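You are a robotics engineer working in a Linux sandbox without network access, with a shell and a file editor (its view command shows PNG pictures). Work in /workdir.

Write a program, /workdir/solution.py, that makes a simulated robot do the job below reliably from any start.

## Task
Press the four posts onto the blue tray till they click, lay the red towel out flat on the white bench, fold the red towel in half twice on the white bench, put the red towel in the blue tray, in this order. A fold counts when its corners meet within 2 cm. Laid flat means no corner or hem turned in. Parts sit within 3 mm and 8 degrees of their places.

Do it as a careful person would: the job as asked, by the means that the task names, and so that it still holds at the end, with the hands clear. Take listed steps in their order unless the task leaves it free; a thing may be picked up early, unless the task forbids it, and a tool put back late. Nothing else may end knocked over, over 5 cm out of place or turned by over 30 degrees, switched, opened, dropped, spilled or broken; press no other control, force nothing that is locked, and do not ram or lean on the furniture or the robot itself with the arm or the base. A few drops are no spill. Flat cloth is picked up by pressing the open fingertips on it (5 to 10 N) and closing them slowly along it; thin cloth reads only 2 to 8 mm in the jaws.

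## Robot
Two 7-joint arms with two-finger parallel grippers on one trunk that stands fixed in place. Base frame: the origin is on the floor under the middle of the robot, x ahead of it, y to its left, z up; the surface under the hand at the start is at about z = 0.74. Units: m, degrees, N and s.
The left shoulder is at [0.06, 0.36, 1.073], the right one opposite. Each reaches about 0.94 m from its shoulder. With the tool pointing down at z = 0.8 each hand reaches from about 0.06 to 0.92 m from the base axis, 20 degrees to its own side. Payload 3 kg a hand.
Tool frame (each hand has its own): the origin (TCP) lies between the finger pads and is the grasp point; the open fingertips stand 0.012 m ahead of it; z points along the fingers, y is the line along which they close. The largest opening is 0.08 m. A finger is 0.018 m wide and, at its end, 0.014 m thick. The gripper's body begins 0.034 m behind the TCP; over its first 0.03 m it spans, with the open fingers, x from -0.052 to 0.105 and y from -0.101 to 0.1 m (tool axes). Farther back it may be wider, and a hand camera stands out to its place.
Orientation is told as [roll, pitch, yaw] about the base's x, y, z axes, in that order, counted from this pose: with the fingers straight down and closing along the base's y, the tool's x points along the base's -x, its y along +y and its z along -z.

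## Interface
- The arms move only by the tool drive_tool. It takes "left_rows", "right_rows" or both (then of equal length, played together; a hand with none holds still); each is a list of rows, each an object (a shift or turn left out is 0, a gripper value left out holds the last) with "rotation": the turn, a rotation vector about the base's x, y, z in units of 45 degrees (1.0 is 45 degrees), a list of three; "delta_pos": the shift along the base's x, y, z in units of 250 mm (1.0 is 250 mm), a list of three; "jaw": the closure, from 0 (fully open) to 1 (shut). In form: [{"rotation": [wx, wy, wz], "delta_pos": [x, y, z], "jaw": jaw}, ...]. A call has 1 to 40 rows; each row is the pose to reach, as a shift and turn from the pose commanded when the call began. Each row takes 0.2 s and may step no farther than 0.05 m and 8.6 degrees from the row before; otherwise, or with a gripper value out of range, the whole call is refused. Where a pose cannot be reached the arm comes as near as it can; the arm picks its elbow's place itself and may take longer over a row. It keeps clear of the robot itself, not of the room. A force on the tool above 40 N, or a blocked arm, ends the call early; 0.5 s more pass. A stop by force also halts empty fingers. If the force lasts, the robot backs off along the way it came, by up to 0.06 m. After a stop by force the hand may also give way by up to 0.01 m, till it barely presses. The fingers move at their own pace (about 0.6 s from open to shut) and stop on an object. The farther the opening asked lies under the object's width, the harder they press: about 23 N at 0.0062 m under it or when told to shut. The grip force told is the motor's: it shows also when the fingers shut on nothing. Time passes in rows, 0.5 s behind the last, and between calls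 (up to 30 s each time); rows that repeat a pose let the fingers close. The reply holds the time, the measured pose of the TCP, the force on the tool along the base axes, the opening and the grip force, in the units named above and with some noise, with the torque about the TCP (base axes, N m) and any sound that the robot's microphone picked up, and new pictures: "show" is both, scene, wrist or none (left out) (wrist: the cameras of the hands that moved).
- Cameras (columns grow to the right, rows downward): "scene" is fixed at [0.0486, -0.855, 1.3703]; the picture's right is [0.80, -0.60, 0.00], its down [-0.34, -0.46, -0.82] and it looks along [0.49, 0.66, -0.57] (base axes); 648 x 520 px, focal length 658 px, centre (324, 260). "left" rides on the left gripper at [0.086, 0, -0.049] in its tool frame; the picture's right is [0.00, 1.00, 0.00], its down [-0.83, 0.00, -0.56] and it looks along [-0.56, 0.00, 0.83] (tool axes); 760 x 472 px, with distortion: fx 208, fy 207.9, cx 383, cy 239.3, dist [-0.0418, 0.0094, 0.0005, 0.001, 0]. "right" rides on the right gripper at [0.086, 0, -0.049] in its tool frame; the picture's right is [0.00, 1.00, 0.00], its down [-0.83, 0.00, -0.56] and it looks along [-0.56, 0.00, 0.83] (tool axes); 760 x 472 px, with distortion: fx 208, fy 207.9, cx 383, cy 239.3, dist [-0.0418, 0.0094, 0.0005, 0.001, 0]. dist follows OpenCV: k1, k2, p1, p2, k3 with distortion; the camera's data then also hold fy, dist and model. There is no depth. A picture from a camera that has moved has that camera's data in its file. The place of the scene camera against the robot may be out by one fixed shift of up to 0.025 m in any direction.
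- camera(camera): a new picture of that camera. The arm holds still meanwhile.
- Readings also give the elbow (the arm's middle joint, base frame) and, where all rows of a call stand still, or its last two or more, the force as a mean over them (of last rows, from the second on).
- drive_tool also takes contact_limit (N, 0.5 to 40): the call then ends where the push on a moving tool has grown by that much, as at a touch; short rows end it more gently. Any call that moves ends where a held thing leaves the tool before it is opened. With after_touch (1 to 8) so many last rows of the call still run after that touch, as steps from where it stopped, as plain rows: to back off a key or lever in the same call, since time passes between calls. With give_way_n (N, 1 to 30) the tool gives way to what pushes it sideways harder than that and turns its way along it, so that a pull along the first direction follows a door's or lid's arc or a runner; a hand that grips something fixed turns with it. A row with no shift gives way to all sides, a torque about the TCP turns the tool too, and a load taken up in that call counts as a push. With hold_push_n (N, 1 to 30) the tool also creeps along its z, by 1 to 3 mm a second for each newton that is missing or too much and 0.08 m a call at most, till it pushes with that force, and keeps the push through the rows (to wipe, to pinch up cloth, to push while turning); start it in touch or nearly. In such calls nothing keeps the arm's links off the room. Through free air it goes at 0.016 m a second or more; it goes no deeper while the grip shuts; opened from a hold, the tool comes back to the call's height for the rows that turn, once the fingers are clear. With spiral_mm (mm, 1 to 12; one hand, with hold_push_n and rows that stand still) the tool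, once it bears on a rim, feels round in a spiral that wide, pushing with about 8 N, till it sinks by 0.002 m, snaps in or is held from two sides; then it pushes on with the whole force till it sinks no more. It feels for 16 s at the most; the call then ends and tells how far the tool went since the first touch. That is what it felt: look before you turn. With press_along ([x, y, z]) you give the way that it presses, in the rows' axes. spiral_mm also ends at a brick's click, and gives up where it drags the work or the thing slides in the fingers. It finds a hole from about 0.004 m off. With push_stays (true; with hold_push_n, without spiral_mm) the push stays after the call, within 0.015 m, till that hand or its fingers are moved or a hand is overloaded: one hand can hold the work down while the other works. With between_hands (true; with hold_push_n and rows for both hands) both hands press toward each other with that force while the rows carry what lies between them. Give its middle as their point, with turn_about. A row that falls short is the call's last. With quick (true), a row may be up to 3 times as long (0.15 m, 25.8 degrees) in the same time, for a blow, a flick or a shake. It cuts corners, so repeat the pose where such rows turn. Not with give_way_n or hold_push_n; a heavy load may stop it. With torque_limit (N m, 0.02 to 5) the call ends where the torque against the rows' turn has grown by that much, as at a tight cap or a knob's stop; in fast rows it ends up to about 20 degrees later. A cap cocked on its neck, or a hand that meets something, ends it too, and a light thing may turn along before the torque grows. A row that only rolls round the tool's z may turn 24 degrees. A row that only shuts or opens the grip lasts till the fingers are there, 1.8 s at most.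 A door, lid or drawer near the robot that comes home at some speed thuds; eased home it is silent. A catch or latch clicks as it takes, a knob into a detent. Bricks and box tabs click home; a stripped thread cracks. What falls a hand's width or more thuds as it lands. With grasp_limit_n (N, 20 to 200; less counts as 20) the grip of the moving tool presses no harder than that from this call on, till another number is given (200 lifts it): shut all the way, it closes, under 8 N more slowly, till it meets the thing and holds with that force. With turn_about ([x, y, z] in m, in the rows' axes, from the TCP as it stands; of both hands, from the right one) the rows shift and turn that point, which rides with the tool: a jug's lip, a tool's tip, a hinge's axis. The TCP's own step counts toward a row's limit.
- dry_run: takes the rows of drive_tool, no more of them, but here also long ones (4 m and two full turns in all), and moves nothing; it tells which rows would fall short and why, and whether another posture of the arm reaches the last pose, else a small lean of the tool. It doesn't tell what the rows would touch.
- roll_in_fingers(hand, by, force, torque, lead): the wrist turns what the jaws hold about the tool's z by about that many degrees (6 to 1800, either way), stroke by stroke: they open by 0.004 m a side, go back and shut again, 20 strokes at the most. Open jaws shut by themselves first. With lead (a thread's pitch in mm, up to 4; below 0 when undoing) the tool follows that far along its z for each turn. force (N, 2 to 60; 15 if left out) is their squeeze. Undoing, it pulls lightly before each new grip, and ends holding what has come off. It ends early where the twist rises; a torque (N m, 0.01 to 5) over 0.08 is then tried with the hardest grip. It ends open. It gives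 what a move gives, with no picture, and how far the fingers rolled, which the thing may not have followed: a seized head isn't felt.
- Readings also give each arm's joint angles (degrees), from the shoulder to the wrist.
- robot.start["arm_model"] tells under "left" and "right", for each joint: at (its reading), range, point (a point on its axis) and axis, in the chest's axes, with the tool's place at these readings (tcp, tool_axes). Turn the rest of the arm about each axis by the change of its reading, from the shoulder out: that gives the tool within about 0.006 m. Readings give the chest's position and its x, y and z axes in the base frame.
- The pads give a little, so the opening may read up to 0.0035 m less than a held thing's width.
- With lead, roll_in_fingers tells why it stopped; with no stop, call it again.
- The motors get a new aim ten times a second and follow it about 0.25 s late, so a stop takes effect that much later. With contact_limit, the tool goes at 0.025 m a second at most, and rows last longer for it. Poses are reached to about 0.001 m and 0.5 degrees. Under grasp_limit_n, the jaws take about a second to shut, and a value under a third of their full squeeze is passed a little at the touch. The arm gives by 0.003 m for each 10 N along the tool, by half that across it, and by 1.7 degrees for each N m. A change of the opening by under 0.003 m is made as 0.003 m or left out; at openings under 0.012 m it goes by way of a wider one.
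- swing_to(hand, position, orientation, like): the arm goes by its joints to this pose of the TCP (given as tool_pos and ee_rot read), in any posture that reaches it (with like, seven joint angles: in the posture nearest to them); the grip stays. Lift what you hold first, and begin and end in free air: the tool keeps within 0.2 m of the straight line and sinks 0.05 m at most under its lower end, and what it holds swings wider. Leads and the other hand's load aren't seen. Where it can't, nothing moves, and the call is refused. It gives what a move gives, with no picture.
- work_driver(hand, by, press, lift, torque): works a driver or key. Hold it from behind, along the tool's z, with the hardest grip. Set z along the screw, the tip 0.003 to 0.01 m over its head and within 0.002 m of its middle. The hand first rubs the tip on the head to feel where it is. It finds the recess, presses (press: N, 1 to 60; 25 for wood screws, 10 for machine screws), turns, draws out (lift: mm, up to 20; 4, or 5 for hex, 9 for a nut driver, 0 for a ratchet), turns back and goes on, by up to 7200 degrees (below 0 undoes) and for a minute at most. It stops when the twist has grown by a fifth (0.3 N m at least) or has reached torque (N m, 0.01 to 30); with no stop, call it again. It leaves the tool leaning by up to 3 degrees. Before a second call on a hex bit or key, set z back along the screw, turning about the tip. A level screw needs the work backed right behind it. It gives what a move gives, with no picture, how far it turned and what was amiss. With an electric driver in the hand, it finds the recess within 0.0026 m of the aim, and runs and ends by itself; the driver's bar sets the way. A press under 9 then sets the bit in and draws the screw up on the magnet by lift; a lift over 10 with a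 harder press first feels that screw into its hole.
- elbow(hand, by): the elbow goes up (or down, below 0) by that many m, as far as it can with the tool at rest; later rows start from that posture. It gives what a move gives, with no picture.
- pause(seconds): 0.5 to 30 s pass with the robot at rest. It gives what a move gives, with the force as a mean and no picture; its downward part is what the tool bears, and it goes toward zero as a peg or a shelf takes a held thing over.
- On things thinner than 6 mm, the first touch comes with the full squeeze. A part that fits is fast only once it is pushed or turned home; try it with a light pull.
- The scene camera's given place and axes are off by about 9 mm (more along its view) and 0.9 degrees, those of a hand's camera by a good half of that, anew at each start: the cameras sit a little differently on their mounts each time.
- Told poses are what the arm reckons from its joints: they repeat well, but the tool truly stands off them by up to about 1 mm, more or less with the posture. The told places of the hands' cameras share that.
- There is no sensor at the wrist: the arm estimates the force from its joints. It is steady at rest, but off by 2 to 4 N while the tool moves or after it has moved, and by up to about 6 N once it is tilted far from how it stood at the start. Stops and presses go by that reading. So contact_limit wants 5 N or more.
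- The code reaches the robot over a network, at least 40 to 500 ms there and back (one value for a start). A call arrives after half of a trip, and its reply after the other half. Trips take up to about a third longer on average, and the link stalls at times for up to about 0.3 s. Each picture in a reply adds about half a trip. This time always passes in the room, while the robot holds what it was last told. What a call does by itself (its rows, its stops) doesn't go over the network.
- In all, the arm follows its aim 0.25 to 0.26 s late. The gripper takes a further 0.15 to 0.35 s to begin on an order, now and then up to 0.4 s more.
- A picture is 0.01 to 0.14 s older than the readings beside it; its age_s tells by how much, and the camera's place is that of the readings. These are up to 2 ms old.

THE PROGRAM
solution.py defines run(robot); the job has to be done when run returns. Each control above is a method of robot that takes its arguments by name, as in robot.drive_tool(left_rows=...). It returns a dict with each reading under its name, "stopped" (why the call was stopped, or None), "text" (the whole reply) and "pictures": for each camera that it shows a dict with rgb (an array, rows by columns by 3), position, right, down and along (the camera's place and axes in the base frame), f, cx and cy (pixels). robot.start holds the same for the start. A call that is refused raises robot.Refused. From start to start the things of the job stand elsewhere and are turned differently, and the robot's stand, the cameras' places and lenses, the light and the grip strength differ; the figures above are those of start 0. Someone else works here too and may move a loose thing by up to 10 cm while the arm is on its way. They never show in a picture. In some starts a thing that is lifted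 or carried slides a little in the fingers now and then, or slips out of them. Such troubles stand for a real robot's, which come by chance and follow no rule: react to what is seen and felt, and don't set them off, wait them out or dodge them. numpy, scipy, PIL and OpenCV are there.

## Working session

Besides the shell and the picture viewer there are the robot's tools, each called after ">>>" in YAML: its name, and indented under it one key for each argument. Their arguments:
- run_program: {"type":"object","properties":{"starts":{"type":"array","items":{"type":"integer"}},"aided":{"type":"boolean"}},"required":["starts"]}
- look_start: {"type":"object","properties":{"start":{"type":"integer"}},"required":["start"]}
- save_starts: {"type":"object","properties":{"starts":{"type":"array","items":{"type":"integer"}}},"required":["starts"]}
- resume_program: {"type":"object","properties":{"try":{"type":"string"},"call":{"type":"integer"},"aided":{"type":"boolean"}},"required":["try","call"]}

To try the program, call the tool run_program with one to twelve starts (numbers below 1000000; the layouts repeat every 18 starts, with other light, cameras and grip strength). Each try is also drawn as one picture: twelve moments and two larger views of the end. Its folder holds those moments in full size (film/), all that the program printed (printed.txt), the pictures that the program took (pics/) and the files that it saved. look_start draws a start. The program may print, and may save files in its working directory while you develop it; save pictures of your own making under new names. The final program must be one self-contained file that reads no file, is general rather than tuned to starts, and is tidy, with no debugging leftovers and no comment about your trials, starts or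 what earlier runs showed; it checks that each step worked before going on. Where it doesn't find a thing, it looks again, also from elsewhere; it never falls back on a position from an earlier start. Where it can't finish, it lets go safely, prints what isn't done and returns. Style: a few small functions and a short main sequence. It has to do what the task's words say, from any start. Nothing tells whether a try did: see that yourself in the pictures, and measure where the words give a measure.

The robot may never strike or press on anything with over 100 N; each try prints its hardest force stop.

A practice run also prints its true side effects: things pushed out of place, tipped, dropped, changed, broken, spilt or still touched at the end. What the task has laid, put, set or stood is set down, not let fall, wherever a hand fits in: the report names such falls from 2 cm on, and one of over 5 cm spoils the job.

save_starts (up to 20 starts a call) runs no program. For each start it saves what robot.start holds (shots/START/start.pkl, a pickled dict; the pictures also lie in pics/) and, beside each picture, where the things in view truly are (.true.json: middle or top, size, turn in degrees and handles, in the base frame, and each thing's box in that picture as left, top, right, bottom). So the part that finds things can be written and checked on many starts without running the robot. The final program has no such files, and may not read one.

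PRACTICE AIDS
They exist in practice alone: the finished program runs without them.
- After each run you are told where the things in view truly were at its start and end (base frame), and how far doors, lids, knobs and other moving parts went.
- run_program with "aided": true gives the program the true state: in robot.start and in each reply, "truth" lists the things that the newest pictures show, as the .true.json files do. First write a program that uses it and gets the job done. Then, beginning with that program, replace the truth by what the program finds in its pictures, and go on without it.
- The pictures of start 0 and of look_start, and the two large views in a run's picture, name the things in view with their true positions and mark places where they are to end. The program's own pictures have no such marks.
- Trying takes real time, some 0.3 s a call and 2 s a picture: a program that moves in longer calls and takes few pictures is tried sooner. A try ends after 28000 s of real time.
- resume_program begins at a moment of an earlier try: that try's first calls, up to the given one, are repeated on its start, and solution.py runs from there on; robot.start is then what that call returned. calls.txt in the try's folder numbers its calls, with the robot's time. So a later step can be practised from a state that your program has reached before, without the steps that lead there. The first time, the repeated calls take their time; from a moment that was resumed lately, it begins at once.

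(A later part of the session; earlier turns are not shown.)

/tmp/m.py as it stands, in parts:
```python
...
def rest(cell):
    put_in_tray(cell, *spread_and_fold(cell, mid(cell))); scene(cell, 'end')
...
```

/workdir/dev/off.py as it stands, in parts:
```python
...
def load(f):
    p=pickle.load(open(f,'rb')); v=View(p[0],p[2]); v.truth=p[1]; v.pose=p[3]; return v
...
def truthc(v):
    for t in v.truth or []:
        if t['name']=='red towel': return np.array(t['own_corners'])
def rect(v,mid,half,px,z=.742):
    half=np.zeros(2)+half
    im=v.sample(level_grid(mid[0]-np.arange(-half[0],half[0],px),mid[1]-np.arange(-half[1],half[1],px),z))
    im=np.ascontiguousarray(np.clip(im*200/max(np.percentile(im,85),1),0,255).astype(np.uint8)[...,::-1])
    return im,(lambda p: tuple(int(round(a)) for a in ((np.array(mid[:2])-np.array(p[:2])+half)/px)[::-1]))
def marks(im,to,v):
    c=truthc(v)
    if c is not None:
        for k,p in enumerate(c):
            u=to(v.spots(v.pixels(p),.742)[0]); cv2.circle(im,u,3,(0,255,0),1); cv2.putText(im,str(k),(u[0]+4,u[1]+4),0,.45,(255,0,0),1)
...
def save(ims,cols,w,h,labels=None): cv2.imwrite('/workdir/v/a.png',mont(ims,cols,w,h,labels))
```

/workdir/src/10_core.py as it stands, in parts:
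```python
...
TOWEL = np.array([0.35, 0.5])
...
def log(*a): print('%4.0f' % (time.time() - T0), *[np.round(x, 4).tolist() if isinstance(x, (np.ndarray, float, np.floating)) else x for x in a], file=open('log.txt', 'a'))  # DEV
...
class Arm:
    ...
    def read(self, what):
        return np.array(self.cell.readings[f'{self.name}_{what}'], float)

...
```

```bash
cd /workdir; cat > dev/tA3.py <<'E'
import sys,glob,re,ast,numpy as np
np.set_printoptions(suppress=True,linewidth=200)
def tr(l): m=re.search(r'(\[\[.*\]\]) (\S+)',l); return np.array(ast.literal_eval(m.group(1)))
pats=sys.argv[2:] or ['06[15]']
for d in sorted(sum([glob.glob('/workdir/runs/%s_*'%p) for p in pats],[])):
    L=open(d+'/log.txt').read().split('\n')
    for i,l in enumerate(L):
        if 'STAGE fold'+sys.argv[1] not in l: continue
        seg=L[:i]; k=[j for j,x in enumerate(seg) if 'TOWEL taken' in x]
        if not k: continue
        k=k[-1]; pre=[x for x in seg[:k] if 'TOWEL seen' in x][-1]; pin=[x for x in seg[:k] if 'PINCH' in x][-1]
        st={'pre':tr(pre)}
        for x in seg[k:]:
            if ' TOWEL ' in x: st[x.split()[2]]=tr(x)
        if 'seen' not in st: continue
        mv=np.linalg.norm((st['seen']-st['pre'])[:,:2],axis=1)
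        if sys.argv[1]=='2':
            car=[0,3] if mv[[0,3]].sum()>mv[[1,2]].sum() else [1,2]; rest=[j for j in range(4) if j not in car]
            car=sorted(car,key=lambda j:-st['pre'][j,2]); rest=[{0:1,1:0,2:3,3:2}[j] for j in car]
            u=(st['pre'][rest].mean(0)-st['pre'][car].mean(0))[:2]; u/=np.linalg.norm(u); v=np.array([-u[1],u[0]])
            mid=np.array(ast.literal_eval(re.search(r'(\[[^\]]*\])',[x for x in seg[k:] if re.search(r' t \S+ left',x)][0]).group(1)))[:2]
            mid2=np.array(ast.literal_eval(re.search(r'(\[[^\]]*\])',[x for x in seg[k:] if re.search(r' t \S+ right',x)][0]).group(1)))[:2]
            v*=np.sign((st['pre'][:,:2].mean(0)-(mid+mid2)/2)@v); R=np.c_[u,v]
            openarm='L' if abs((mid-st['pre'][:,:2].mean(0))@v)<.06 else 'R'
            print(d.split('/')[-1],pin.split('PINCH')[1],'open',openarm,'dir',round(np.degrees(np.arctan2(u[1],u[0]))), [x.split('BELOW')[1][:70] for x in seg[k:] if 'BELOW' in x and (('left' in x)==(openarm=='L'))])
            for s,c in st.items():
                f=lambda a,b:(1000*(c[a]-c[b])[:2]@R).round().astype(int)
                print('   %9s'%s,'car top-bot',f(car[0],car[1]),'rest top-bot',f(rest[0],rest[1]),*(['| carT-restT',f(car[0],rest[0]),'carB-restB',f(car[1],rest[1])] if s not in('pre','taken') else []),'z',(1000*(c[car+rest,2]-.74)).round().astype(int)) if s in('pre','landed','seen') else 0
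E
python3 dev/tA3.py 2
```

```text
061_start21  ['right', 'left'] [0.0037, 0.0027] open L dir -19 [' left [0.6469, 0.2505] [0.0129, -0.0182] 0.009']
         pre car top-bot [11 -6] rest top-bot [-1 -9] z [6 1 3 1]
        seen car top-bot [ 8 -5] rest top-bot [ 1 -8] | carT-restT [-11   1] carB-restB [-18  -3] z [13 17  4  1]
061_start22  ['right', 'left'] [0.0033, 0.004] open L dir 174 [' left [0.4791, 0.3472] [0.0043, -0.0052] 0.0063']
         pre car top-bot [22  7] rest top-bot [ -2 -18] z [20  6 15  1]
        seen car top-bot [ 19 -18] rest top-bot [  1 -13] | carT-restT [ 8 -6] carB-restB [-10  -1] z [ 3 15  2  1]
061_start24  ['right', 'left'] [0.003, 0.0025] open L dir -10 [' left [0.664, 0.2848] [0.0071, 0.0032] 0.0006']
         pre car top-bot [  2 -14] rest top-bot [ -7 -13] z [8 1 6 9]
        seen car top-bot [ 12 -11] rest top-bot [ -2 -14] | carT-restT [ 5 -4] carB-restB [-9 -8] z [19 17  5  7]
061_start25  ['right', 'left'] [0.0024, 0.0032] open L dir -2 [' left [0.7394, 0.369] [0.0006, 0.0156] 0.0072']
         pre car top-bot [ 11 -18] rest top-bot [-9 -1] z [9 4 7 9]
        seen car top-bot [ 8 -3] rest top-bot [-5 -6] | carT-restT [ 20 -12] carB-restB [  8 -16] z [12 10  8  7]
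061_start28  ['right', 'left'] [0.0043, 0.0026] open L dir 159 [' left [0.5655, 0.357] [0.0083, -0.0011] 0.0051']
         pre car top-bot [11  3] rest top-bot [  4 -11] z [14  1  3  1]
        seen car top-bot [15  7] rest top-bot [8 0] | carT-restT [-3 -8] carB-restB [-10 -15] z [10 17  1  1]
061_start29  ['right', 'left'] [0.003, 0.0095] open L dir 6 [' left [0.6919, 0.3516] [0.008, -0.0013] 0.0027']
         pre car top-bot [ 16 -57] rest top-bot [-12 -12] z [15  1 22  1]
        seen car top-bot [ -2 -61] rest top-bot [ -5 -67] | carT-restT [-2  2] carB-restB [-5 -3] z [9 8 5 1]
061_start31  ['right', 'left'] [0.0018, 0.0032] open L dir 167 [' left [0.4365, 0.3369] [0.0186, -0.0214] 0.0065']
         pre car top-bot [8 0] rest top-bot [ 1 -1] z [7 6 9 8]
        seen car top-bot [ 6 -9] rest top-bot [-1 -3] | carT-restT [ 2 -9] carB-restB [-5 -3] z [13 17  7  6]
061_start32  ['right', 'left'] [0.0035, 0.002] open L dir 3 [' left [0.6761, 0.3469] [0.0095, 0.0257] 0.005']
         pre car top-bot [ -1 -32] rest top-bot [-12 -17] z [24  3  6  6]
        seen car top-bot [ 36 -31] rest top-bot [ -5 -19] | carT-restT [9 3] carB-restB [-31  14] z [7 5 3 5]
061_start33  ['right', 'left'] [0.004, 0.0055] open L dir 178 [' left [0.514, 0.2931] [0.0018, -0.0049] 0.0016']
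         pre car top-bot [10  3] rest top-bot [  2 -11] z [16  4  5 12]
        seen car top-bot [0 6] rest top-bot [  6 -15] | carT-restT [ 6 13] carB-restB [12 -8] z [1 9 2 7]
061_start34  ['right', 'left'] [0.0036, 0.0036] open L dir 171 [' left [0.5188, 0.3144] [0.0058, 0.0004] 0.0061']
         pre car top-bot [16  3] rest top-bot [-5  2] z [10  3 21  3]
        seen car top-bot [1 2] rest top-bot [-2  5] | carT-restT [17 -9] carB-restB [13 -5] z [ 1 10  1  1]
065_start135  ['right', 'left'] [0.0061, 0.0038] open L dir -15 [' left [0.6573, 0.2871] [0.0004, 0.0146] 0.0025']
         pre car top-bot [ 6 -5] rest top-bot [ -8 -88] z [12  4  4  1]
      landed car top-bot [-10 -10] rest top-bot [ -7 -80] | carT-restT [-63  60] carB-restB [-59 -11] z [50 14  4  1]
        seen car top-bot [ 18 -14] rest top-bot [ -8 -81] | carT-restT [ 5 78] carB-restB [-22  11] z [ 3 14  4  1]
065_start19  ['right', 'left'] [0.0036, 0.0029] open L dir 172 [' left [0.5, 0.2977] [0.0044, -0.0074] 0.0066']
         pre car top-bot [14  8] rest top-bot [10 -2] z [17  1  4  2]
      landed car top-bot [8 4] rest top-bot [10 -2] | carT-restT [-36 -10] carB-restB [-34 -16] z [53 13  4  5]
        seen car top-bot [4 0] rest top-bot [ 9 -4] | carT-restT [0 1] carB-restB [ 5 -4] z [18 16  2  1]
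065_start23  ['right', 'left'] [0.0035, 0.0018] open L dir 169 [' left [0.4956, 0.312] [-0.007, -0.0067] 0.0144']
         pre car top-bot [ 14 -10] rest top-bot [ -5 -12] z [ 3  1 23 13]
      landed car top-bot [150 177] rest top-bot [  1 -10] | carT-restT [-50 -24] carB-restB [-199 -211] z [15  1 22 13]
        seen car top-bot [157 213] rest top-bot [ 9 -9] | carT-restT [-25  -1] carB-restB [-173 -223] z [15  1 17 11]
065_start26  ['right', 'left'] [0.0034, 0.0019] open L dir -13 [' left [0.7507, 0.2708] [0.0021, -0.0097] 0.0052']
         pre car top-bot [ -4 -13] rest top-bot [ -3 -16] z [9 1 5 1]
      landed car top-bot [ 16 -12] rest top-bot [ -2 -18] | carT-restT [-31 -26] carB-restB [-49 -32] z [49 30  5  1]
        seen car top-bot [  8 -14] rest top-bot [ -2 -19] | carT-restT [-70 -22] carB-restB [-80 -27] z [11  7  5  1]
065_start46  ['right', 'left'] [0.0042, 0.0019] open L dir -12 [' left [0.7584, 0.2162] [0.0071, -0.0103] 0.0082']
         pre car top-bot [1 3] rest top-bot [  5 -10] z [1 1 1 3]
      landed car top-bot [ 1 10] rest top-bot [ 7 -9] | carT-restT [-50 -14] carB-restB [-44 -33] z [ 5 19  1  4]
        seen car top-bot [-19  13] rest top-bot [ 6 -9] | carT-restT [-22   1] carB-restB [  4 -21] z [17 20  1  2]
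065_start47  ['right', 'left'] [0.004, 0.0032] open L dir 169 [' left [0.552, 0.2889] [0.0157, 0.0064] 0.0044']
         pre car top-bot [10 13] rest top-bot [9 1] z [ 9  8  7 11]
      landed car top-bot [-1 11] rest top-bot [10  5] | carT-restT [-35 -21] carB-restB [-24 -27] z [24 23  7 14]
        seen car top-bot [-17  14] rest top-bot [7 2] | carT-restT [  6 -10] carB-restB [ 30 -22] z [ 2 11  5  5]
```

```bash
cd /workdir; cat dev/xb.sh; sed -n 1,200p dev/x10.py | head -120
```

```text
cd /workdir; printf '%s\n' "$@" > dev/queue; cat src/90_main.py dev/x_base.py dev/x10.py > /tmp/m.py; ./build.sh /tmp/m.py
def experiment(robot):
    cell = setup(robot); f, k = pop(); f(cell, **k)
def mid(cell):
    cell.call('camera', camera='scene'); towel_truth(cell); return cell.mid
def rest(cell):
    put_in_tray(cell, *spread_and_fold(cell, mid(cell))); scene(cell, 'end')
def unroll(cell, arms, way, back=.038, **k):
    roots = {a: np.array([*a.pose[:2], PINCH_Z, *a.pose[3:]]) for a in arms}
    cell.drive({a: [a.pose, a.pose, a.pose] for a in arms}, opening=.02)
    cell.drive({a: [raised(a.pose, .04)] for a in arms}, speed=.1)
    for a in arms: a.look()
    towel_truth(cell, 'opened')
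    stroke(cell, {a: (r - [*(back * heading(way)), 0, 0, 0], way) for a, r in roots.items()}, **k)
    for a in arms: a.look()
    towel_truth(cell, 'unrolled')
def u1(cell, **k):
    LIMIT[0] = 420
    unroll(cell, [cell.right, cell.left], 90, **k)
    Hold.sweep_out = lambda h: unroll(cell, list(h.grips), h.stations[-1, 3], **k)
    t = look_at_towel(cell, cell.mid, .35)
    fold_towel(cell, t, HALF, 0, [0] if 0 else [180])
def s1(cell, moves, d=.35, fold=None):
    LIMIT[0] = 480
    t = look_at_towel(cell, mid(cell), d); lie = box_round(t.rim)[3]
    for dx, dy, turn in moves:
        m = box_round(t.rim)[0]; l0 = lie
        t, lie = shift_towel(cell, t, lie, m + [dx, dy], lie + turn); log('SLID got', box_round(t.rim)[0] - m, lie - l0, t.area)
    if fold: fold_towel(cell, t, HALF, lie, (0, 180))
def f12(cell):
    LIMIT[0] = 600
    t = look_at_towel(cell, mid(cell)); t, crease = fold_towel(cell, t, TOWEL, 90); log('STAGE fold1')
    fold_towel(cell, t, HALF, crease + 90, [0, 180]); log('STAGE fold2')
def inch(cell, spot, shift, force=5, wide=.06):
    d, g = unit(shift), np.linalg.norm(shift); way = bearing(d)
    pinch = Pinch((0, 0), (0, 0), wide, [(turn, tilt, abs(tilt) / 25) for turn in (-90, 90) for tilt in (0, -15, 15)])
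    holds = [Hold(cell, {arm: (Corner(spot, way, 0, 1), pinch)}, way) for arm in (cell.left, cell.right)]
    hold = min((h for h in holds if h.plan([h.start + [*shift, .003, 0]])), key=lambda h: h.cost)
    hold.hover(); arm, = hold.plans; pose = hold.plans[arm][2][1]
    arm.move([raised(pose, .03), raised(pose, .006)], speed=.1, opening=wide)
    push = pressing(arm, force)
    rows = [(0, 0)] * 5 + [(p / 2, p) for p in (.33, .66, 1, 1)] + [(1 - p / 2, p) for p in (.66, .33, 0, 0)]
    cell.call('drive_tool', **{f'{arm.name}_rows': [{'jaw': float(1 - (wide - c * g) / .08), 'delta_pos': [*(m * shift / .25).tolist(), 0.]} for m, c in rows]}, **push)
    lift_off(cell, [arm]); arm.look(); log('INCH', spot, shift); return towel_truth(cell, 'inched')
def i1(cell):
    LIMIT[0] = 330
    c = scene(cell, 'before')
    c = inch(cell, c[3, :2] + [-.05, -.02], np.array([.015, .0]))
    c = inch(cell, c[2, :2] + [.018, -.05], np.array([0, .015]))
    c = inch(cell, c[2, :2] + [.018, -.05], np.array([0, -.015]))
    c = inch(cell, c[3, :2] + [-.04, -.04], np.array([.01, .01]))
def t1(cell, moves):
    LIMIT[0] = time.time() - T0 + 250
    c = scene(cell, 'before'); arms = {cell.left: 1, cell.right: -1}
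    for back, inset, apart, force in moves:
        spots = {cell.left: c[0, :2] + [-inset, -back], cell.right: c[1, :2] + [inset, -back]}
        P = {a: np.array([*spots[a], PINCH_Z, *a.pose[3:]]) for a in arms}
        cell.drive({a: [raised(p, .04)] * 3 + [raised(p, .007)] for a, p in P.items()}, speed=.12, opening=0)
        for a in arms: a.set_jaws([0] * 7, **pressing(a, force))
        cell.drive({a: [a.pose + [s * apart, 0, 0, 0, 0]] * 2 for a, s in arms.items()}, speed=.02)
        scene(cell, 'drawn')
        lift_off(cell, arms)
        for a in arms: a.look()
        c = towel_truth(cell, 'free')
def hang(cell, towel, size, kinds, drag=(.11, .04), closed=None, finals=None, sweep=.025, only=None, lead=None, shift=0):
    corners = towel.as_rectangle(size, .04); half = size[1] / 2
    places = []
    for a, b in (corners[1:3], [corners[3], corners[0]]):
        out = bearing(b.tip - a.tip) - 90
        kind = kinds[0] if closed is None or heading(out) @ heading(closed) > 0 else kinds[1]
        places.append((Corner((a.tip + b.tip) / 2, out, .013, 1), kind))
    d = half; steps = [(d + .115, d + .025), (d + .015, d - .015), (.66 * d, .68 * d), (.34 * d, .4 * d), (.14 * d, .2 * d), (.01, .02), (0, .006)] if d > .2 else [(.28, .195), (.21, .165), (.15, .13), (.105, .095), (.065, .06), (.03, .03), (0, .008)]
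    options = []
    for right, left in (places, places[::-1]):
        across = 90 + wrap(bearing(left[0].tip - right[0].tip) - 90)
        for side in (90, -90):
            if abs(across - 90) < 125 and (only is None or heading(across + side) @ heading(only) > .5):
                hold = Hold(cell, {a: (c._replace(tip=c.tip - shift * heading(across + side)), p) for a, (c, p) in ((cell.right, right), (cell.left, left))}, across + side)
                for final in finals or (across,):
                    cost, end = handiest_end(hold, final + side, np.array([half, size[0]]), steps)
                    options.append((cost + ((across - 90) / 120) ** 2, end, hold))
    hold = None
    for _, end, h in sorted(options, key=lambda o: o[0]):
        st = course(h.start, end, steps)
        fwd = lambda d, z: h.start + [*(d * heading(h.start[3])), z, 0]
        st[1:7] = [fwd(.45 * half, .4 * half), fwd(.8 * half, .6 * half), *np.linspace(fwd(.8 * half, half + .02), st[6], 4)]
        if h.plan(st): hold = h; break
    if closed is None or lead is None: log('TAKEN', hold.take())
    else:
        hold.hover(); A = max(hold.plans, key=lambda a: heading(hold.corners[a].outward) @ heading(closed)); B = A.other
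        grips = {a: hold.aim(a) for a in (A, B)}; hold.work_jaws(grips, [1])
        A.move([raised(grips[A], .03), raised(grips[A], .006)], speed=.1); hold.shut(A); A.move([raised(A.pose, lead)], speed=.06)
        B.look(); scene(cell, 'ridge')
        B.move([raised(grips[B], .03), raised(grips[B], .006)], speed=.1); hold.shut(B); B.move([raised(B.pose, .03)], speed=.06)
        log('PINCH', np.array([a.read('grip_width') for a in (A, B)])); hold.settle_grips()
    scene(cell, 'taken')
    hold.follow(hold.stations[:7], .16); scene(cell, 'hung')
    cell.call('pause', seconds=1); cell.drive({a: carried(a, g, hold.start, hold.stations[7:]) for a, g in hold.grips.items()}, speed=.7, quick=True); scene(cell, 'laid')
    ahead = np.r_[heading(hold.stations[-1, 3]), 0, 0, 0]
    cell.drive({a: [a.pose] * 4 + [raised(a.pose + sweep * ahead, .003), raised(a.pose + sweep * ahead, .04), above(a.pose)] for a in hold.grips}, speed=.1, opening=.02)
    for a in hold.grips: a.look()
    t = look_at_towel(cell, hold.stations[-1, :2] - half / 2 * ahead[:2], .3)
    return t, hold.stations[-1, 3]
def PB(opening=.04, inset=.016): return Pinch((-inset, 0), (-inset, 0), opening, [(t, tilt, abs(tilt) / 40) for t in (0, 180) for tilt in (0, -12, 12, -24)])
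def PC(opening=.04, flap=.034): return Pinch((opening / 2 - flap, 0), (-flap, 0), opening, [(t, tilt, abs(tilt) / 40) for t in (90, -90) for tilt in (0, -12, 12, -24)])
def h12(cell, k1=(PB(),), k2=(PB(.05), PC()), two=True, **k):
    LIMIT[0] = time.time() - T0 + 560
    t = look_at_towel(cell, mid(cell)); t, crease = hang(cell, t, TOWEL, k1, **k); log('STAGE fold1')
    if two: hang(cell, t, HALF, k2, closed=crease); log('STAGE fold2')
def land(cell, variants, way=90.9, tilt=(24, -8), up=(.15, .2)):
    LIMIT[0] = time.time() - T0 + 500
    P0 = {a: a.pose for a in (cell.left, cell.right)}; h0 = cell.left.pose[2] - PINCH_Z
    at = lambda a, d, h: P0[a] + [*(d * heading(way)), h - h0, 0, (h / h0 - 1) * (tilt[0] if a.side > 0 else -tilt[1])]
    for v in variants:
        rows = {}
        for a in P0:
            path = np.array([at(a, d, h) for d, h in v]); place, axes = a.origin
            turns = Rotation.from_matrix(tool_axes(path) @ axes.T).as_rotvec(degrees=True) / 45
            rows[f'{a.name}_rows'] = [{'delta_pos': s.tolist(), 'rotation': t.tolist()} for s, t in zip((path[:, :3] - place) / .25, turns)]
        cell.call('drive_tool', **rows, quick=True); scene(cell, 'laid')
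        if v is not variants[-1]:
```

```bash
cd /workdir; for r in 068 069 070 071 072 073 074 075 076 077 078; do echo == $r; grep -E "PINCH|TOWEL" runs/${r}_start1/log.txt | sed -E 's/\[\[.*\]\]//' | cut -c1-150 | head -24; done
```

```text
== 068
  28 TOWEL   0.5 0.755 {'03': 5, '12': 6}
  39 TOWEL seen  0.5 0.755 {'03': 5, '12': 6}
 134 PINCH ['right', 'left'] [0.0036, 0.0058]
 136 TOWEL taken  0.44 0.778 {'03': 9, '12': 5}
 179 TOWEL hung  0.13 0.969 {'01': 30, '02': 40, '03': 17, '12': 18, '13': 43, '23': 56}
 214 TOWEL laid  0.26 0.779 {'01': 63, '02': 65, '03': 41, '12': 50, '13': 85}
 246 TOWEL seen  0.28 0.77 {'01': 61, '02': 59, '03': 35, '12': 49, '13': 79, '23': 92}
== 069
  30 TOWEL   0.5 0.755 {'03': 5, '12': 6}
  42 TOWEL seen  0.5 0.755 {'03': 5, '12': 6}
  98 TOWEL ridge  0.44 0.807 {'03': 5, '12': 5}
 146 PINCH [0.004, 0.004]
 148 TOWEL taken  0.39 0.807 {'03': 6, '12': 5}
 184 TOWEL hung  0.06 0.974 {'01': 8, '02': 10, '03': 34, '12': 10, '13': 28, '23': 37}
 207 TOWEL laid  0.22 0.783 {'01': 9, '02': 7, '03': 33, '12': 6, '13': 24, '23': 29}
 232 TOWEL seen  0.27 0.763 {'01': 9, '02': 12, '03': 32, '12': 3, '13': 23, '23': 22}
== 070
 188 TOWEL laid  0.23 0.785 {'01': 6, '02': 9, '03': 40, '12': 6, '13': 36, '23': 41}
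 229 TOWEL hung  0.06 0.973 {'01': 6, '02': 9, '03': 27, '12': 8, '13': 24, '23': 32}
 246 TOWEL laid  0.21 0.787 {'01': 14, '02': 10, '03': 62, '12': 6, '13': 49, '23': 56}
 279 TOWEL hung  0.06 0.974 {'01': 6, '02': 8, '03': 24, '12': 9, '13': 22, '23': 31}
 298 TOWEL laid  0.22 0.784 {'01': 11, '02': 7, '03': 31, '12': 6, '13': 21, '23': 27}
 333 TOWEL hung  0.06 0.972 {'01': 6, '02': 6, '03': 16, '12': 9, '13': 15, '23': 23}
 349 TOWEL laid  0.23 0.785 {'01': 7, '02': 4, '03': 29, '12': 4, '13': 24, '23': 28}
== 071
  31 TOWEL laid  0.23 0.785 {'01': 9, '02': 9, '03': 31, '12': 6, '13': 23, '23': 28}
  77 TOWEL hung  0.06 0.973 {'01': 8, '02': 10, '03': 24, '12': 9, '13': 21, '23': 30}
 100 TOWEL laid  0.23 0.786 {'01': 11, '02': 7, '03': 46, '12': 7, '13': 37, '23': 44}
 163 TOWEL hung  0.06 0.973 {'01': 7, '02': 9, '03': 29, '12': 10, '13': 25, '23': 36}
 195 TOWEL laid  0.23 0.785 {'01': 10, '02': 8, '03': 34, '12': 5, '13': 26, '23': 31}
 252 TOWEL hung  0.06 0.974 {'01': 6, '02': 9, '03': 26, '12': 9, '13': 24, '23': 33}
 288 TOWEL laid  0.23 0.786 {'01': 12, '02': 9, '03': 45, '12': 5, '13': 35, '23': 41}
== 072
  21 TOWEL hung  0.09 0.957 {'01': 6, '02': 8, '03': 27, '12': 7, '13': 23, '23': 30}
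  34 TOWEL laid  0.18 0.842 {'01': 13, '02': 12, '03': 52, '12': 5, '13': 39, '23': 43}
== 073
   9 TOWEL a  0.06 0.929 {'01': 8, '02': 11, '03': 27, '12': 11, '13': 22, '23': 32}
  14 TOWEL b  0.08 0.913 {'01': 4, '02': 11, '03': 24, '12': 9, '13': 23, '23': 33}
  19 TOWEL c  0.11 0.899 {'01': 6, '02': 14, '03': 41, '12': 11, '13': 43, '23': 53}
  26 TOWEL d  0.13 0.884 {'01': 5, '02': 13, '03': 45, '12': 11, '13': 46, '23': 57}
  34 TOWEL e  0.16 0.865 {'01': 5, '02': 13, '03': 40, '12': 11, '13': 40, '23': 51}
  42 TOWEL f  0.19 0.844 {'01': 5, '02': 12, '03': 37, '12': 9, '13': 38, '23': 48}
  50 TOWEL g  0.21 0.819 {'01': 5, '02': 9, '03': 31, '12': 6, '13': 30, '23': 36}
  68 TOWEL hung  0.07 0.974 {'01': 8, '02': 10, '03': 33, '12': 9, '13': 28, '23': 36}
  82 TOWEL laid  0.23 0.786 {'01': 19, '02': 22, '03': 4, '12': 4, '13': 17, '23': 21}
== 074
  24 TOWEL   0.5 0.755 {'03': 5, '12': 6}
  35 TOWEL seen  0.5 0.755 {'03': 5, '12': 6}
  88 TOWEL ridge  0.44 0.804 {'03': 6, '12': 5}
 125 PINCH [0.0036, 0.0036]
 127 TOWEL taken  0.4 0.805 {'03': 11, '12': 7}
 161 TOWEL hung  0.06 0.966 {'01': 6, '02': 19, '03': 5, '12': 14, '13': 9, '23': 22}
 182 TOWEL laid  0.24 0.783 {'01': 8, '02': 18, '03': 32, '12': 10, '13': 26, '23': 24}
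 202 TOWEL seen  0.27 0.77 {'01': 9, '02': 21, '03': 33, '12': 12, '13': 27, '23': 21}
== 075
 140 TOWEL back  0.06 0.966 {'01': 6, '02': 19, '03': 4, '12': 14, '13': 9, '23': 22}
 152 TOWEL a  0.24 0.784 {'01': 8, '02': 19, '03': 42, '12': 12, '13': 38, '23': 35}
 159 TOWEL b  0.24 0.778 {'01': 8, '02': 21, '03': 39, '12': 13, '13': 35, '23': 32}
 165 TOWEL c  0.24 0.777 {'01': 8, '02': 21, '03': 40, '12': 13, '13': 36, '23': 32}
 178 TOWEL d  0.24 0.777 {'01': 8, '02': 20, '03': 38, '12': 13, '13': 34, '23': 29}
 192 TOWEL e  0.22 0.818 {'01': 8, '02': 21, '03': 38, '12': 13, '13': 34, '23': 28}
 198 TOWEL f  0.25 0.778 {'01': 8, '02': 20, '03': 38, '12': 13, '13': 34, '23': 28}
== 076
  28 TOWEL laid  0.23 0.783 {'01': 8, '02': 4, '03': 26, '12': 5, '13': 19, '23': 24}
  59 TOWEL hung  0.06 0.974 {'01': 6, '02': 9, '03': 18, '12': 11, '13': 15, '23': 26}
  79 TOWEL laid  0.23 0.784 {'01': 7, '02': 4, '03': 21, '12': 4, '13': 15, '23': 19}
 109 TOWEL hung  0.06 0.973 {'01': 6, '02': 7, '03': 13, '12': 10, '13': 12, '23': 20}
 122 TOWEL laid  0.22 0.783 {'01': 8, '02': 5, '03': 33, '12': 4, '13': 26, '23': 30}
 148 TOWEL hung  0.06 0.973 {'01': 4, '02': 7, '03': 16, '12': 10, '13': 13, '23': 23}
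 169 TOWEL laid  0.22 0.783 {'01': 8, '02': 3, '03': 33, '12': 5, '13': 27, '23': 31}
== 077
  33 TOWEL laid  0.23 0.784 {'01': 8, '02': 6, '03': 33, '12': 5, '13': 25, '23': 29}
  69 TOWEL hung  0.06 0.973 {'01': 6, '02': 9, '03': 21, '12': 11, '13': 17, '23': 28}
  93 TOWEL laid  0.22 0.784 {'01': 23, '02': 27, '03': 12, '12': 4, '13': 23, '23': 27}
 122 TOWEL hung  0.06 0.972 {'01': 12, '02': 23, '03': 15, '12': 10, '13': 14, '23': 21}
 148 TOWEL laid  0.22 0.782 {'01': 9, '02': 6, '03': 22, '12': 4, '13': 14, '23': 18}
 179 TOWEL hung  0.06 0.971 {'01': 6, '02': 16, '03': 9, '12': 10, '13': 10, '23': 18}
 198 TOWEL laid  0.23 0.782 {'01': 10, '02': 7, '03': 17, '12': 5, '13': 9, '23': 14}
== 078
  24 TOWEL hung  0.06 0.97 {'01': 8, '02': 10, '03': 31, '12': 9, '13': 26, '23': 35}
  44 TOWEL laid  0.22 0.782 {'01': 9, '02': 6, '03': 25, '12': 5, '13': 18, '23': 23}
  72 TOWEL hung  0.06 0.969 {'01': 6, '02': 10, '03': 17, '12': 10, '13': 15, '23': 25}
  90 TOWEL laid  0.22 0.784 {'01': 8, '02': 6, '03': 23, '12': 4, '13': 16, '23': 20}
 124 TOWEL hung  0.06 0.971 {'01': 6, '02': 9, '03': 19, '12': 9, '13': 16, '23': 25}
 146 TOWEL laid  0.23 0.784 {'01': 17, '02': 21, '03': 9, '12': 5, '13': 12, '23': 17}
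 179 TOWEL hung  0.05 0.967 {'01': 7, '02': 9, '03': 22, '12': 7, '13': 20, '23': 26}
 198 TOWEL laid  0.23 0.782 {'01': 10, '02': 6, '03': 20, '12': 5, '13': 11, '23': 16}
 224 TOWEL hung  0.06 0.967 {'01': 6, '02': 8, '03': 14, '12': 8, '13': 13, '23': 21}
 243 TOWEL laid  0.23 0.784 {'01': 17, '02': 21, '03': 7, '12': 6, '13': 13, '23': 18}
```

```bash
cd /workdir; cat > dev/tA4.py <<'E'
import sys,glob,re,ast,numpy as np
np.set_printoptions(suppress=True,linewidth=200)
def tr(l): m=re.search(r'(\[\[.*\]\]) (\S+)',l); return np.array(ast.literal_eval(m.group(1)))
for d in sys.argv[1:]:
    L=open(glob.glob('/workdir/runs/%s*'%d)[0]+'/log.txt').read().split('\n'); H={}; print(d)
    for l in L:
        m=re.search(r' t \S+ (left|right) (\[[^\]]*\])',l)
        if m: H[m.group(1)]=np.array(ast.literal_eval(m.group(2)))
        if ' TOWEL ' in l and len(H)==2 and abs(H['left'][2]-H['right'][2])<.03:
            c=tr(l); v=(H['left']-H['right'])[:2]; sp=np.linalg.norm(v); v/=sp; u=np.array([v[1],-v[0]]); o=(H['left']+H['right'])[:3]/2
            r=c-o; print('%8s'%l.split('TOWEL')[1].split('[')[0][:14],'span %.0f h %.0f'%(1000*sp,1000*(o[2]-.74)),'u',(1000*r[:,:2]@u).round().astype(int),'v',(1000*r[:,:2]@v).round().astype(int),'dz',(1000*r[:,2]).round().astype(int), 'z',(1000*(c[:,2]-.74)).round().astype(int))
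E
python3 dev/tA4.py 069 073 074 076 077 078; python3 dev/tA4.py 080_start9 | tail -22; sed -n '/^def swings/,$p' dev/x10.py
```

```text
069
  taken  span 226 h 48 u [ 145 -141 -143  142] v [-115 -115 -120 -111] dz [-47 -46 -41 -45] z [1 2 7 3]
   hung  span 223 h 216 u [-17 -10 -18  17] v [-118 -122 -128 -115] dz [-168 -157 -157 -154] z [48 59 59 62]
   laid  span 224 h 23 u [-146 -137 -142 -113] v [-125 -128 -131 -127] dz [-21 -19 -14 -22] z [2 4 9 1]
073
      a  span 223 h 172 u [-22 -16 -25   5] v [-117 -122 -128 -117] dz [-168 -157 -156 -154] z [ 4 15 16 18]
      b  span 222 h 156 u [-24 -22 -30  -1] v [-119 -123 -128 -113] dz [-155 -153 -155 -151] z [1 3 1 5]
      c  span 223 h 142 u [-44 -44 -54  -3] v [-117 -123 -127 -112] dz [-141 -139 -138 -140] z [1 3 4 2]
      d  span 223 h 126 u [-64 -64 -74 -19] v [-118 -123 -127 -114] dz [-125 -123 -120 -125] z [1 3 6 1]
      e  span 222 h 107 u [ -92  -91 -101  -52] v [-118 -123 -127 -114] dz [-106 -105  -99 -106] z [1 2 8 1]
      f  span 223 h 86 u [-115 -115 -124  -78] v [-119 -124 -127 -115] dz [-85 -84 -78 -85] z [1 2 8 1]
      g  span 224 h 61 u [-130 -129 -134  -99] v [-122 -127 -130 -124] dz [-59 -57 -52 -59] z [2 4 9 2]
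   hung  span 221 h 216 u [-23 -17 -24  10] v [-119 -124 -129 -118] dz [-166 -156 -155 -154] z [50 60 61 62]
   laid  span 223 h 28 u [148 129 127 145] v [-124 -128 -131 -121] dz [-27 -26 -27 -25] z [1 2 1 3]
074
  taken  span 226 h 47 u [ 156 -147 -143  145] v [-102 -109 -115 -101] dz [-46 -45 -40 -43] z [1 2 7 4]
   hung  span 224 h 211 u [ 7  3 -4 12] v [-109 -113 -124 -110] dz [-177 -167 -160 -159] z [34 44 51 52]
   laid  span 222 h 25 u [-154 -148 -144 -122] v [-111 -117 -126 -116] dz [-21 -21 -17 -24] z [4 4 8 1]
076
   laid  span 224 h 23 u [-146 -139 -144 -120] v [-124 -128 -128 -128] dz [-21 -19 -13 -22] z [ 2  4 10  1]
   hung  span 222 h 216 u [-18 -13 -24   0] v [-121 -126 -128 -118] dz [-168 -157 -156 -156] z [48 59 60 60]
   laid  span 223 h 22 u [-145 -139 -143 -124] v [-126 -129 -129 -128] dz [-19 -18 -14 -21] z [3 4 8 1]
   hung  span 223 h 216 u [-17 -12 -22  -6] v [-122 -125 -127 -115] dz [-167 -157 -158 -157] z [49 59 58 59]
   laid  span 224 h 22 u [-145 -139 -143 -113] v [-124 -128 -128 -125] dz [-18 -15 -10 -16] z [ 4  7 12  6]
   hung  span 222 h 216 u [-16 -12 -22  -3] v [-123 -124 -127 -114] dz [-165 -157 -158 -155] z [51 59 58 61]
   laid  span 222 h 24 u [-143 -136 -141 -111] v [-125 -128 -127 -119] dz [-21 -20 -14 -23] z [ 3  4 10  1]
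077
   laid  span 223 h 23 u [-147 -139 -143 -114] v [-124 -126 -129 -128] dz [-22 -20 -14 -21] z [1 3 9 2]
   hung  span 223 h 216 u [-16 -11 -21   4] v [-121 -124 -128 -116] dz [-168 -158 -157 -155] z [48 58 59 61]
   laid  span 223 h 23 u [-117 -141 -144 -122] v [-120 -124 -126 -109] dz [-22 -20 -18 -20] z [1 3 5 3]
   hung  span 223 h 215 u [  9  -3 -13  -1] v [-120 -123 -126 -109] dz [-165 -157 -159 -154] z [50 58 56 61]
   laid  span 223 h 23 u [-147 -139 -143 -125] v [-122 -126 -127 -123] dz [-22 -19 -14 -22] z [1 4 9 1]
   hung  span 223 h 215 u [  2  -4 -13  -1] v [-122 -123 -126 -113] dz [-168 -158 -160 -158] z [47 57 55 57]
   laid  span 223 h 24 u [-144 -135 -140 -127] v [-120 -125 -126 -122] dz [-23 -19 -14 -23] z [ 1  5 10  1]
078
   hung  span 223 h 213 u [-16 -11 -19  15] v [-118 -123 -128 -115] dz [-168 -157 -157 -155] z [45 56 56 58]
   laid  span 224 h 22 u [-147 -140 -145 -122] v [-123 -128 -129 -126] dz [-20 -18 -13 -21] z [2 4 9 1]
   hung  span 222 h 212 u [-17 -12 -21  -1] v [-120 -124 -129 -114] dz [-168 -158 -157 -156] z [44 54 55 56]
   laid  span 223 h 22 u [-145 -139 -143 -123] v [-123 -128 -129 -128] dz [-19 -18 -15 -21] z [3 4 7 1]
   hung  span 223 h 213 u [-20 -15 -23  -2] v [-121 -125 -129 -116] dz [-167 -156 -157 -156] z [46 57 56 57]
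   laid  span 222 h 24 u [149 132 130 141] v [-123 -126 -131 -118] dz [-23 -20 -23 -20] z [1 4 1 4]
   hung  span 224 h 210 u [-16 -12 -18   6] v [-117 -123 -126 -115] dz [-169 -158 -160 -157] z [41 52 50 53]
   laid  span 223 h 23 u [-147 -138 -143 -127] v [-125 -129 -130 -128] dz [-20 -19 -15 -22] z [3 4 8 1]
   hung  span 222 h 211 u [-16 -12 -19  -3] v [-121 -125 -128 -115] dz [-167 -156 -159 -157] z [44 55 52 54]
   laid  span 222 h 25 u [148 131 129 142] v [-124 -127 -133 -121] dz [-23 -20 -24 -20] z [2 5 1 5]
   seen  span 660 h 313 u [ -75  -91 -127  -77] v [474 536 175  21] dz [-311 -309 -312 -310] z [2 4 1 3]
   hung  span 580 h 382 u [173 203  26   0] v [-127  -51 -342 -296] dz [-377 -376 -335  -13] z [  5   6  47 369]
   seen  span 671 h 314 u [  99  -89 -195 -239] v [126 254 583 431] dz [-302 -313 -313 -313] z [12  1  1  1]
   hung  span 580 h 382 u [17 11 -8 -6] v [-274 -127  309  113] dz [ -12 -216   -6 -292] z [370 166 376  90]
   hung  span 575 h 382 u [-45   8  56  -3] v [ 12  25 297 291] dz [-378 -381 -344  -13] z [  4   1  38 369]
   hung  span 478 h 382 u [ -1 -12  -9   0] v [-254 -247  260  247] dz [  10 -335 -340  -13] z [392  47  42 369]
   seen  span 667 h 314 u [ 191 -128 -339  -24] v [144   0 471 593] dz [-312 -313 -313 -300] z [ 2  1  1 14]
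  taken  span 321 h 22 u [ 241  238 -241 -228] v [ 182 -171 -172  175] dz [-21 -21 -21  -9] z [ 1  1  1 13]
   hung  span 319 h 291 u [  3  22  -4 -20] v [ 178 -168 -177  171] dz [-254 -252 -253 -250] z [37 39 38 41]
 laid -75.0  span 319 h 22 u [-233 -238 -242 -235] v [ 190 -165 -175  178] dz [-19 -21 -20  -7] z [ 3  1  2 15]
   seen  span 608 h 303 u [   6 -285 -294   -7] v [481 277 275 475] dz [-300 -302 -301 -288] z [ 3  1  2 15]
  taken  span 225 h 46 u [ 159 -153 -159  144] v [ 98 100 103 104] dz [-41 -45 -44 -32] z [ 5  1  2 14]
   hung  span 223 h 212 u [ 30 -44   9  14] v [ 25 -19 101 112] dz [-211 -210 -178 -158] z [ 1  2 34 54]
 first 195.0  span 223 h 22 u [ 12  42  75 147] v [ -8 -77 102 100] dz [-18 -21 -21 -10] z [ 4  1  1 12]
   hung  span 224 h 211 u [-51 -47 -19   9] v [ -9 -89 108 111] dz [-206 -209 -178 -158] z [ 5  2 33 53]
 reverse 375.0 span 222 h 23 u [ -58 -134 -161 -129] v [-58 -69  96  93] dz [-19 -21 -22 -22] z [4 2 1 1]
   hung  span 223 h 223 u [  6 -55  -3   8] v [-28 -81 107 113] dz [-220 -221 -179 -158] z [ 3  2 44 65]
 high 195.0  span 223 h 23 u [  6   8 105 149] v [-15 -64 104 105] dz [-22 -22 -22 -13] z [ 1  1  1 10]
   hung  span 223 h 223 u [-71 -85 -17   7] v [-26 -69 107 111] dz [-222 -222 -176 -158] z [ 1  1 47 65]
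 highrev 375.0 span 223 h 23 u [ -37 -118 -164 -141] v [-45 -53  91  93] dz [-22 -21 -22 -22] z [1 2 1 1]
   hung  span 222 h 211 u [ 46 -35 -16   9] v [-37 -41 109 112] dz [-210 -210 -177 -160] z [ 1  1 34 51]
 laid 195.0  span 223 h 23 u [-13  -3 104 150] v [-47 -58  99 107] dz [-22 -17 -22 -19] z [1 6 1 4]
def swings(cell, variants, way=.5, tilt=(0, -10)):
    LIMIT[0] = time.time() - T0 + 500
    P0 = {a: a.pose for a in (cell.left, cell.right)}; h0 = cell.left.pose[2] - PINCH_Z
    at = lambda a, d, h: P0[a] + [*(d * heading(way)), h - .004 - h0, 0, (h / h0 - 1) * (tilt[0] if a.side > 0 else -tilt[1])]
    for k, (x0, s, v) in enumerate(variants):
        here = (cell.left.pose - P0[cell.left])[:2] @ heading(way)
        cell.drive({a: [at(a, here, v[0][1] * .7 if k else v[0][1]), at(a, x0, v[0][1])] for a in P0}, speed=.18, ease=4); cell.call('pause', seconds=1); scene(cell, 'hung')
        cell.drive({a: [at(a, x0 + s * d, h) for d, h in v[1:] + [(v[-1][0] + .015, .01)]] for a in P0}, speed=.74, quick=True); scene(cell, 'laid')
W1 = [(0, .2), (.044, .184), (.129, .189), (.043, .189), (-.042, .17), (.002, .094), (.069, .035), (.121, .01)]
W2 = [(0, .2), (.07, .19), (.15, .195), (.06, .195), (-.035, .175), (.02, .09), (.09, .025), (.13, .01)]
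```

```bash
cd /workdir; cat dev/off.py; cat > dev/tA5.py <<'E'
exec(open('/workdir/dev/off.py').read())
ims=[];labs=[]
for d in sorted(glob.glob('/workdir/runs/06[15]_*')):
    L=open(d+'/log.txt').read().split('\n')
    for i,l in enumerate(L):
        if 'STAGE fold2' in l:
            k=[x.split() for x in L[:i] if ' kept ' in x]
            k=[x for x in k[-3:] if x[3]=='left'][0]
            v=load(d+'/p%03d_%s.pkl'%(int(k[2]),k[3])); C=truthc(v); m=np.median(C,0)
            im,to=rect(v,m[:2],(.07,.07),.0004,z=.748) if 'z' in rect.__code__.co_varnames else rect(v,m[:2],(.07,.07),.0004)
            marks(im,to,v); ims.append(im); labs.append(d.split('/')[-1]+' p'+k[2])
save(ims,4,390,390,labs)
E
python3 dev/tA5.py
```

```text
import glob,json,sys
exec(''.join(open(f).read() for f in sorted(glob.glob('/workdir/src/[1-8]*.py'))))
np.set_printoptions(precision=4,suppress=True,linewidth=200)
log=lambda *a: print(*a) if VERB[0] else None
VERB=[0]
def tr(st,name):
    for c in ('scene','right','left'):
        T=[t for t in json.load(open(f'/workdir/shots/{st%18}/pics/000_{c}.true.json'))['things'] if t['name']==name]
        if T: return T
class Rb: pass
def mkcell(st):
    r=Rb(); r.start=pickle.load(open(f'/workdir/shots/{st%18}/start.pkl','rb')); c=Cell(r)
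    T=tr(st,'blue tray')[0]; c.tray=np.array([*T['centre'][:2],T['yaw']]); B=tr(st,'white bench')[0]['top']
    c.front=B[0]-.338; c.end=c.tray[1]+BENCH_LEFT
    L=tr(st,'leaflet'); c.leaflet=np.array([L[0]['centre'][0]-.095,L[0]['centre'][1],L[0]['yaw']+90]) if L else None
    if c.leaflet is None: c.leaflet=np.array([c.front+.46,B[1]-.32,0])
    return c
def load(f):
    p=pickle.load(open(f,'rb')); v=View(p[0],p[2]); v.truth=p[1]; v.pose=p[3]; return v
def why(arm,ways,opening=.04,n=3):
    ways=np.array([[w[0],*w] for w in ways],float); W=np.repeat(ways,len(POSTURES),0); seeds=np.tile(POSTURES,(len(ways),1))
    seeds[:,0]-=arm.side*bearing((W[:,0,:2]-arm.shoulder).T)
    q,alive=arm.inverse(W[:,0],seeds,rounds=20); P=densify(W,.04,12); out=[]; worst=np.zeros(len(W)); wi=[None]*len(W)
    for k in range(P.shape[1]):
        if not alive.any(): break
        idx=np.where(alive)[0]; q[idx],ok=arm.inverse(P[idx,k],q[idx]); d=arm.discomfort(q[idx],opening,alone=True)
        for i,o,dd in zip(idx,ok,d):
            c,r=arm.spheres(q[i][None],opening); g=(arm.cell.clearance(c)-r)[0]
            info=(k,P.shape[1],P[i,k].round(2).tolist(),q[i].round().tolist(),'reach' if not o else 'gap %d %.3f'%(g.argmin(),g.min()))
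            if not o or np.isinf(dd): alive[i]=False; out.append(info)
            elif dd>worst[i]: worst[i]=dd; wi[i]=info
    print(arm.name,'alive',alive.sum())
    for o in sorted(out,key=lambda o:-o[0])[:3*n:3]: print('   dies',o)
    for i in sorted(np.where(alive)[0],key=lambda i:worst[i])[:1]: print('   best',worst[i].round(2),wi[i])
import sys; sys.path.insert(0,'/workdir/dev'); from mont import mont
def truthc(v):
    for t in v.truth or []:
        if t['name']=='red towel': return np.array(t['own_corners'])
def rect(v,mid,half,px,z=.742):
    half=np.zeros(2)+half
    im=v.sample(level_grid(mid[0]-np.arange(-half[0],half[0],px),mid[1]-np.arange(-half[1],half[1],px),z))
    im=np.ascontiguousarray(np.clip(im*200/max(np.percentile(im,85),1),0,255).astype(np.uint8)[...,::-1])
    return im,(lambda p: tuple(int(round(a)) for a in ((np.array(mid[:2])-np.array(p[:2])+half)/px)[::-1]))
def marks(im,to,v):
    c=truthc(v)
    if c is not None:
        for k,p in enumerate(c):
            u=to(v.spots(v.pixels(p),.742)[0]); cv2.circle(im,u,3,(0,255,0),1); cv2.putText(im,str(k),(u[0]+4,u[1]+4),0,.45,(255,0,0),1)
def fingers(im,to,x,y,yaw,op):
    for s in (-1,1):
        P=[to(np.array([x,y])+spin(yaw)@[a,s*b]) for a,b in ((-.009,op/2),(.009,op/2),(.009,op/2+.014),(-.009,op/2+.014))]
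        cv2.polylines(im,[np.array(P)],True,(255,0,0),1)
def save(ims,cols,w,h,labels=None): cv2.imwrite('/workdir/v/a.png',mont(ims,cols,w,h,labels))
```

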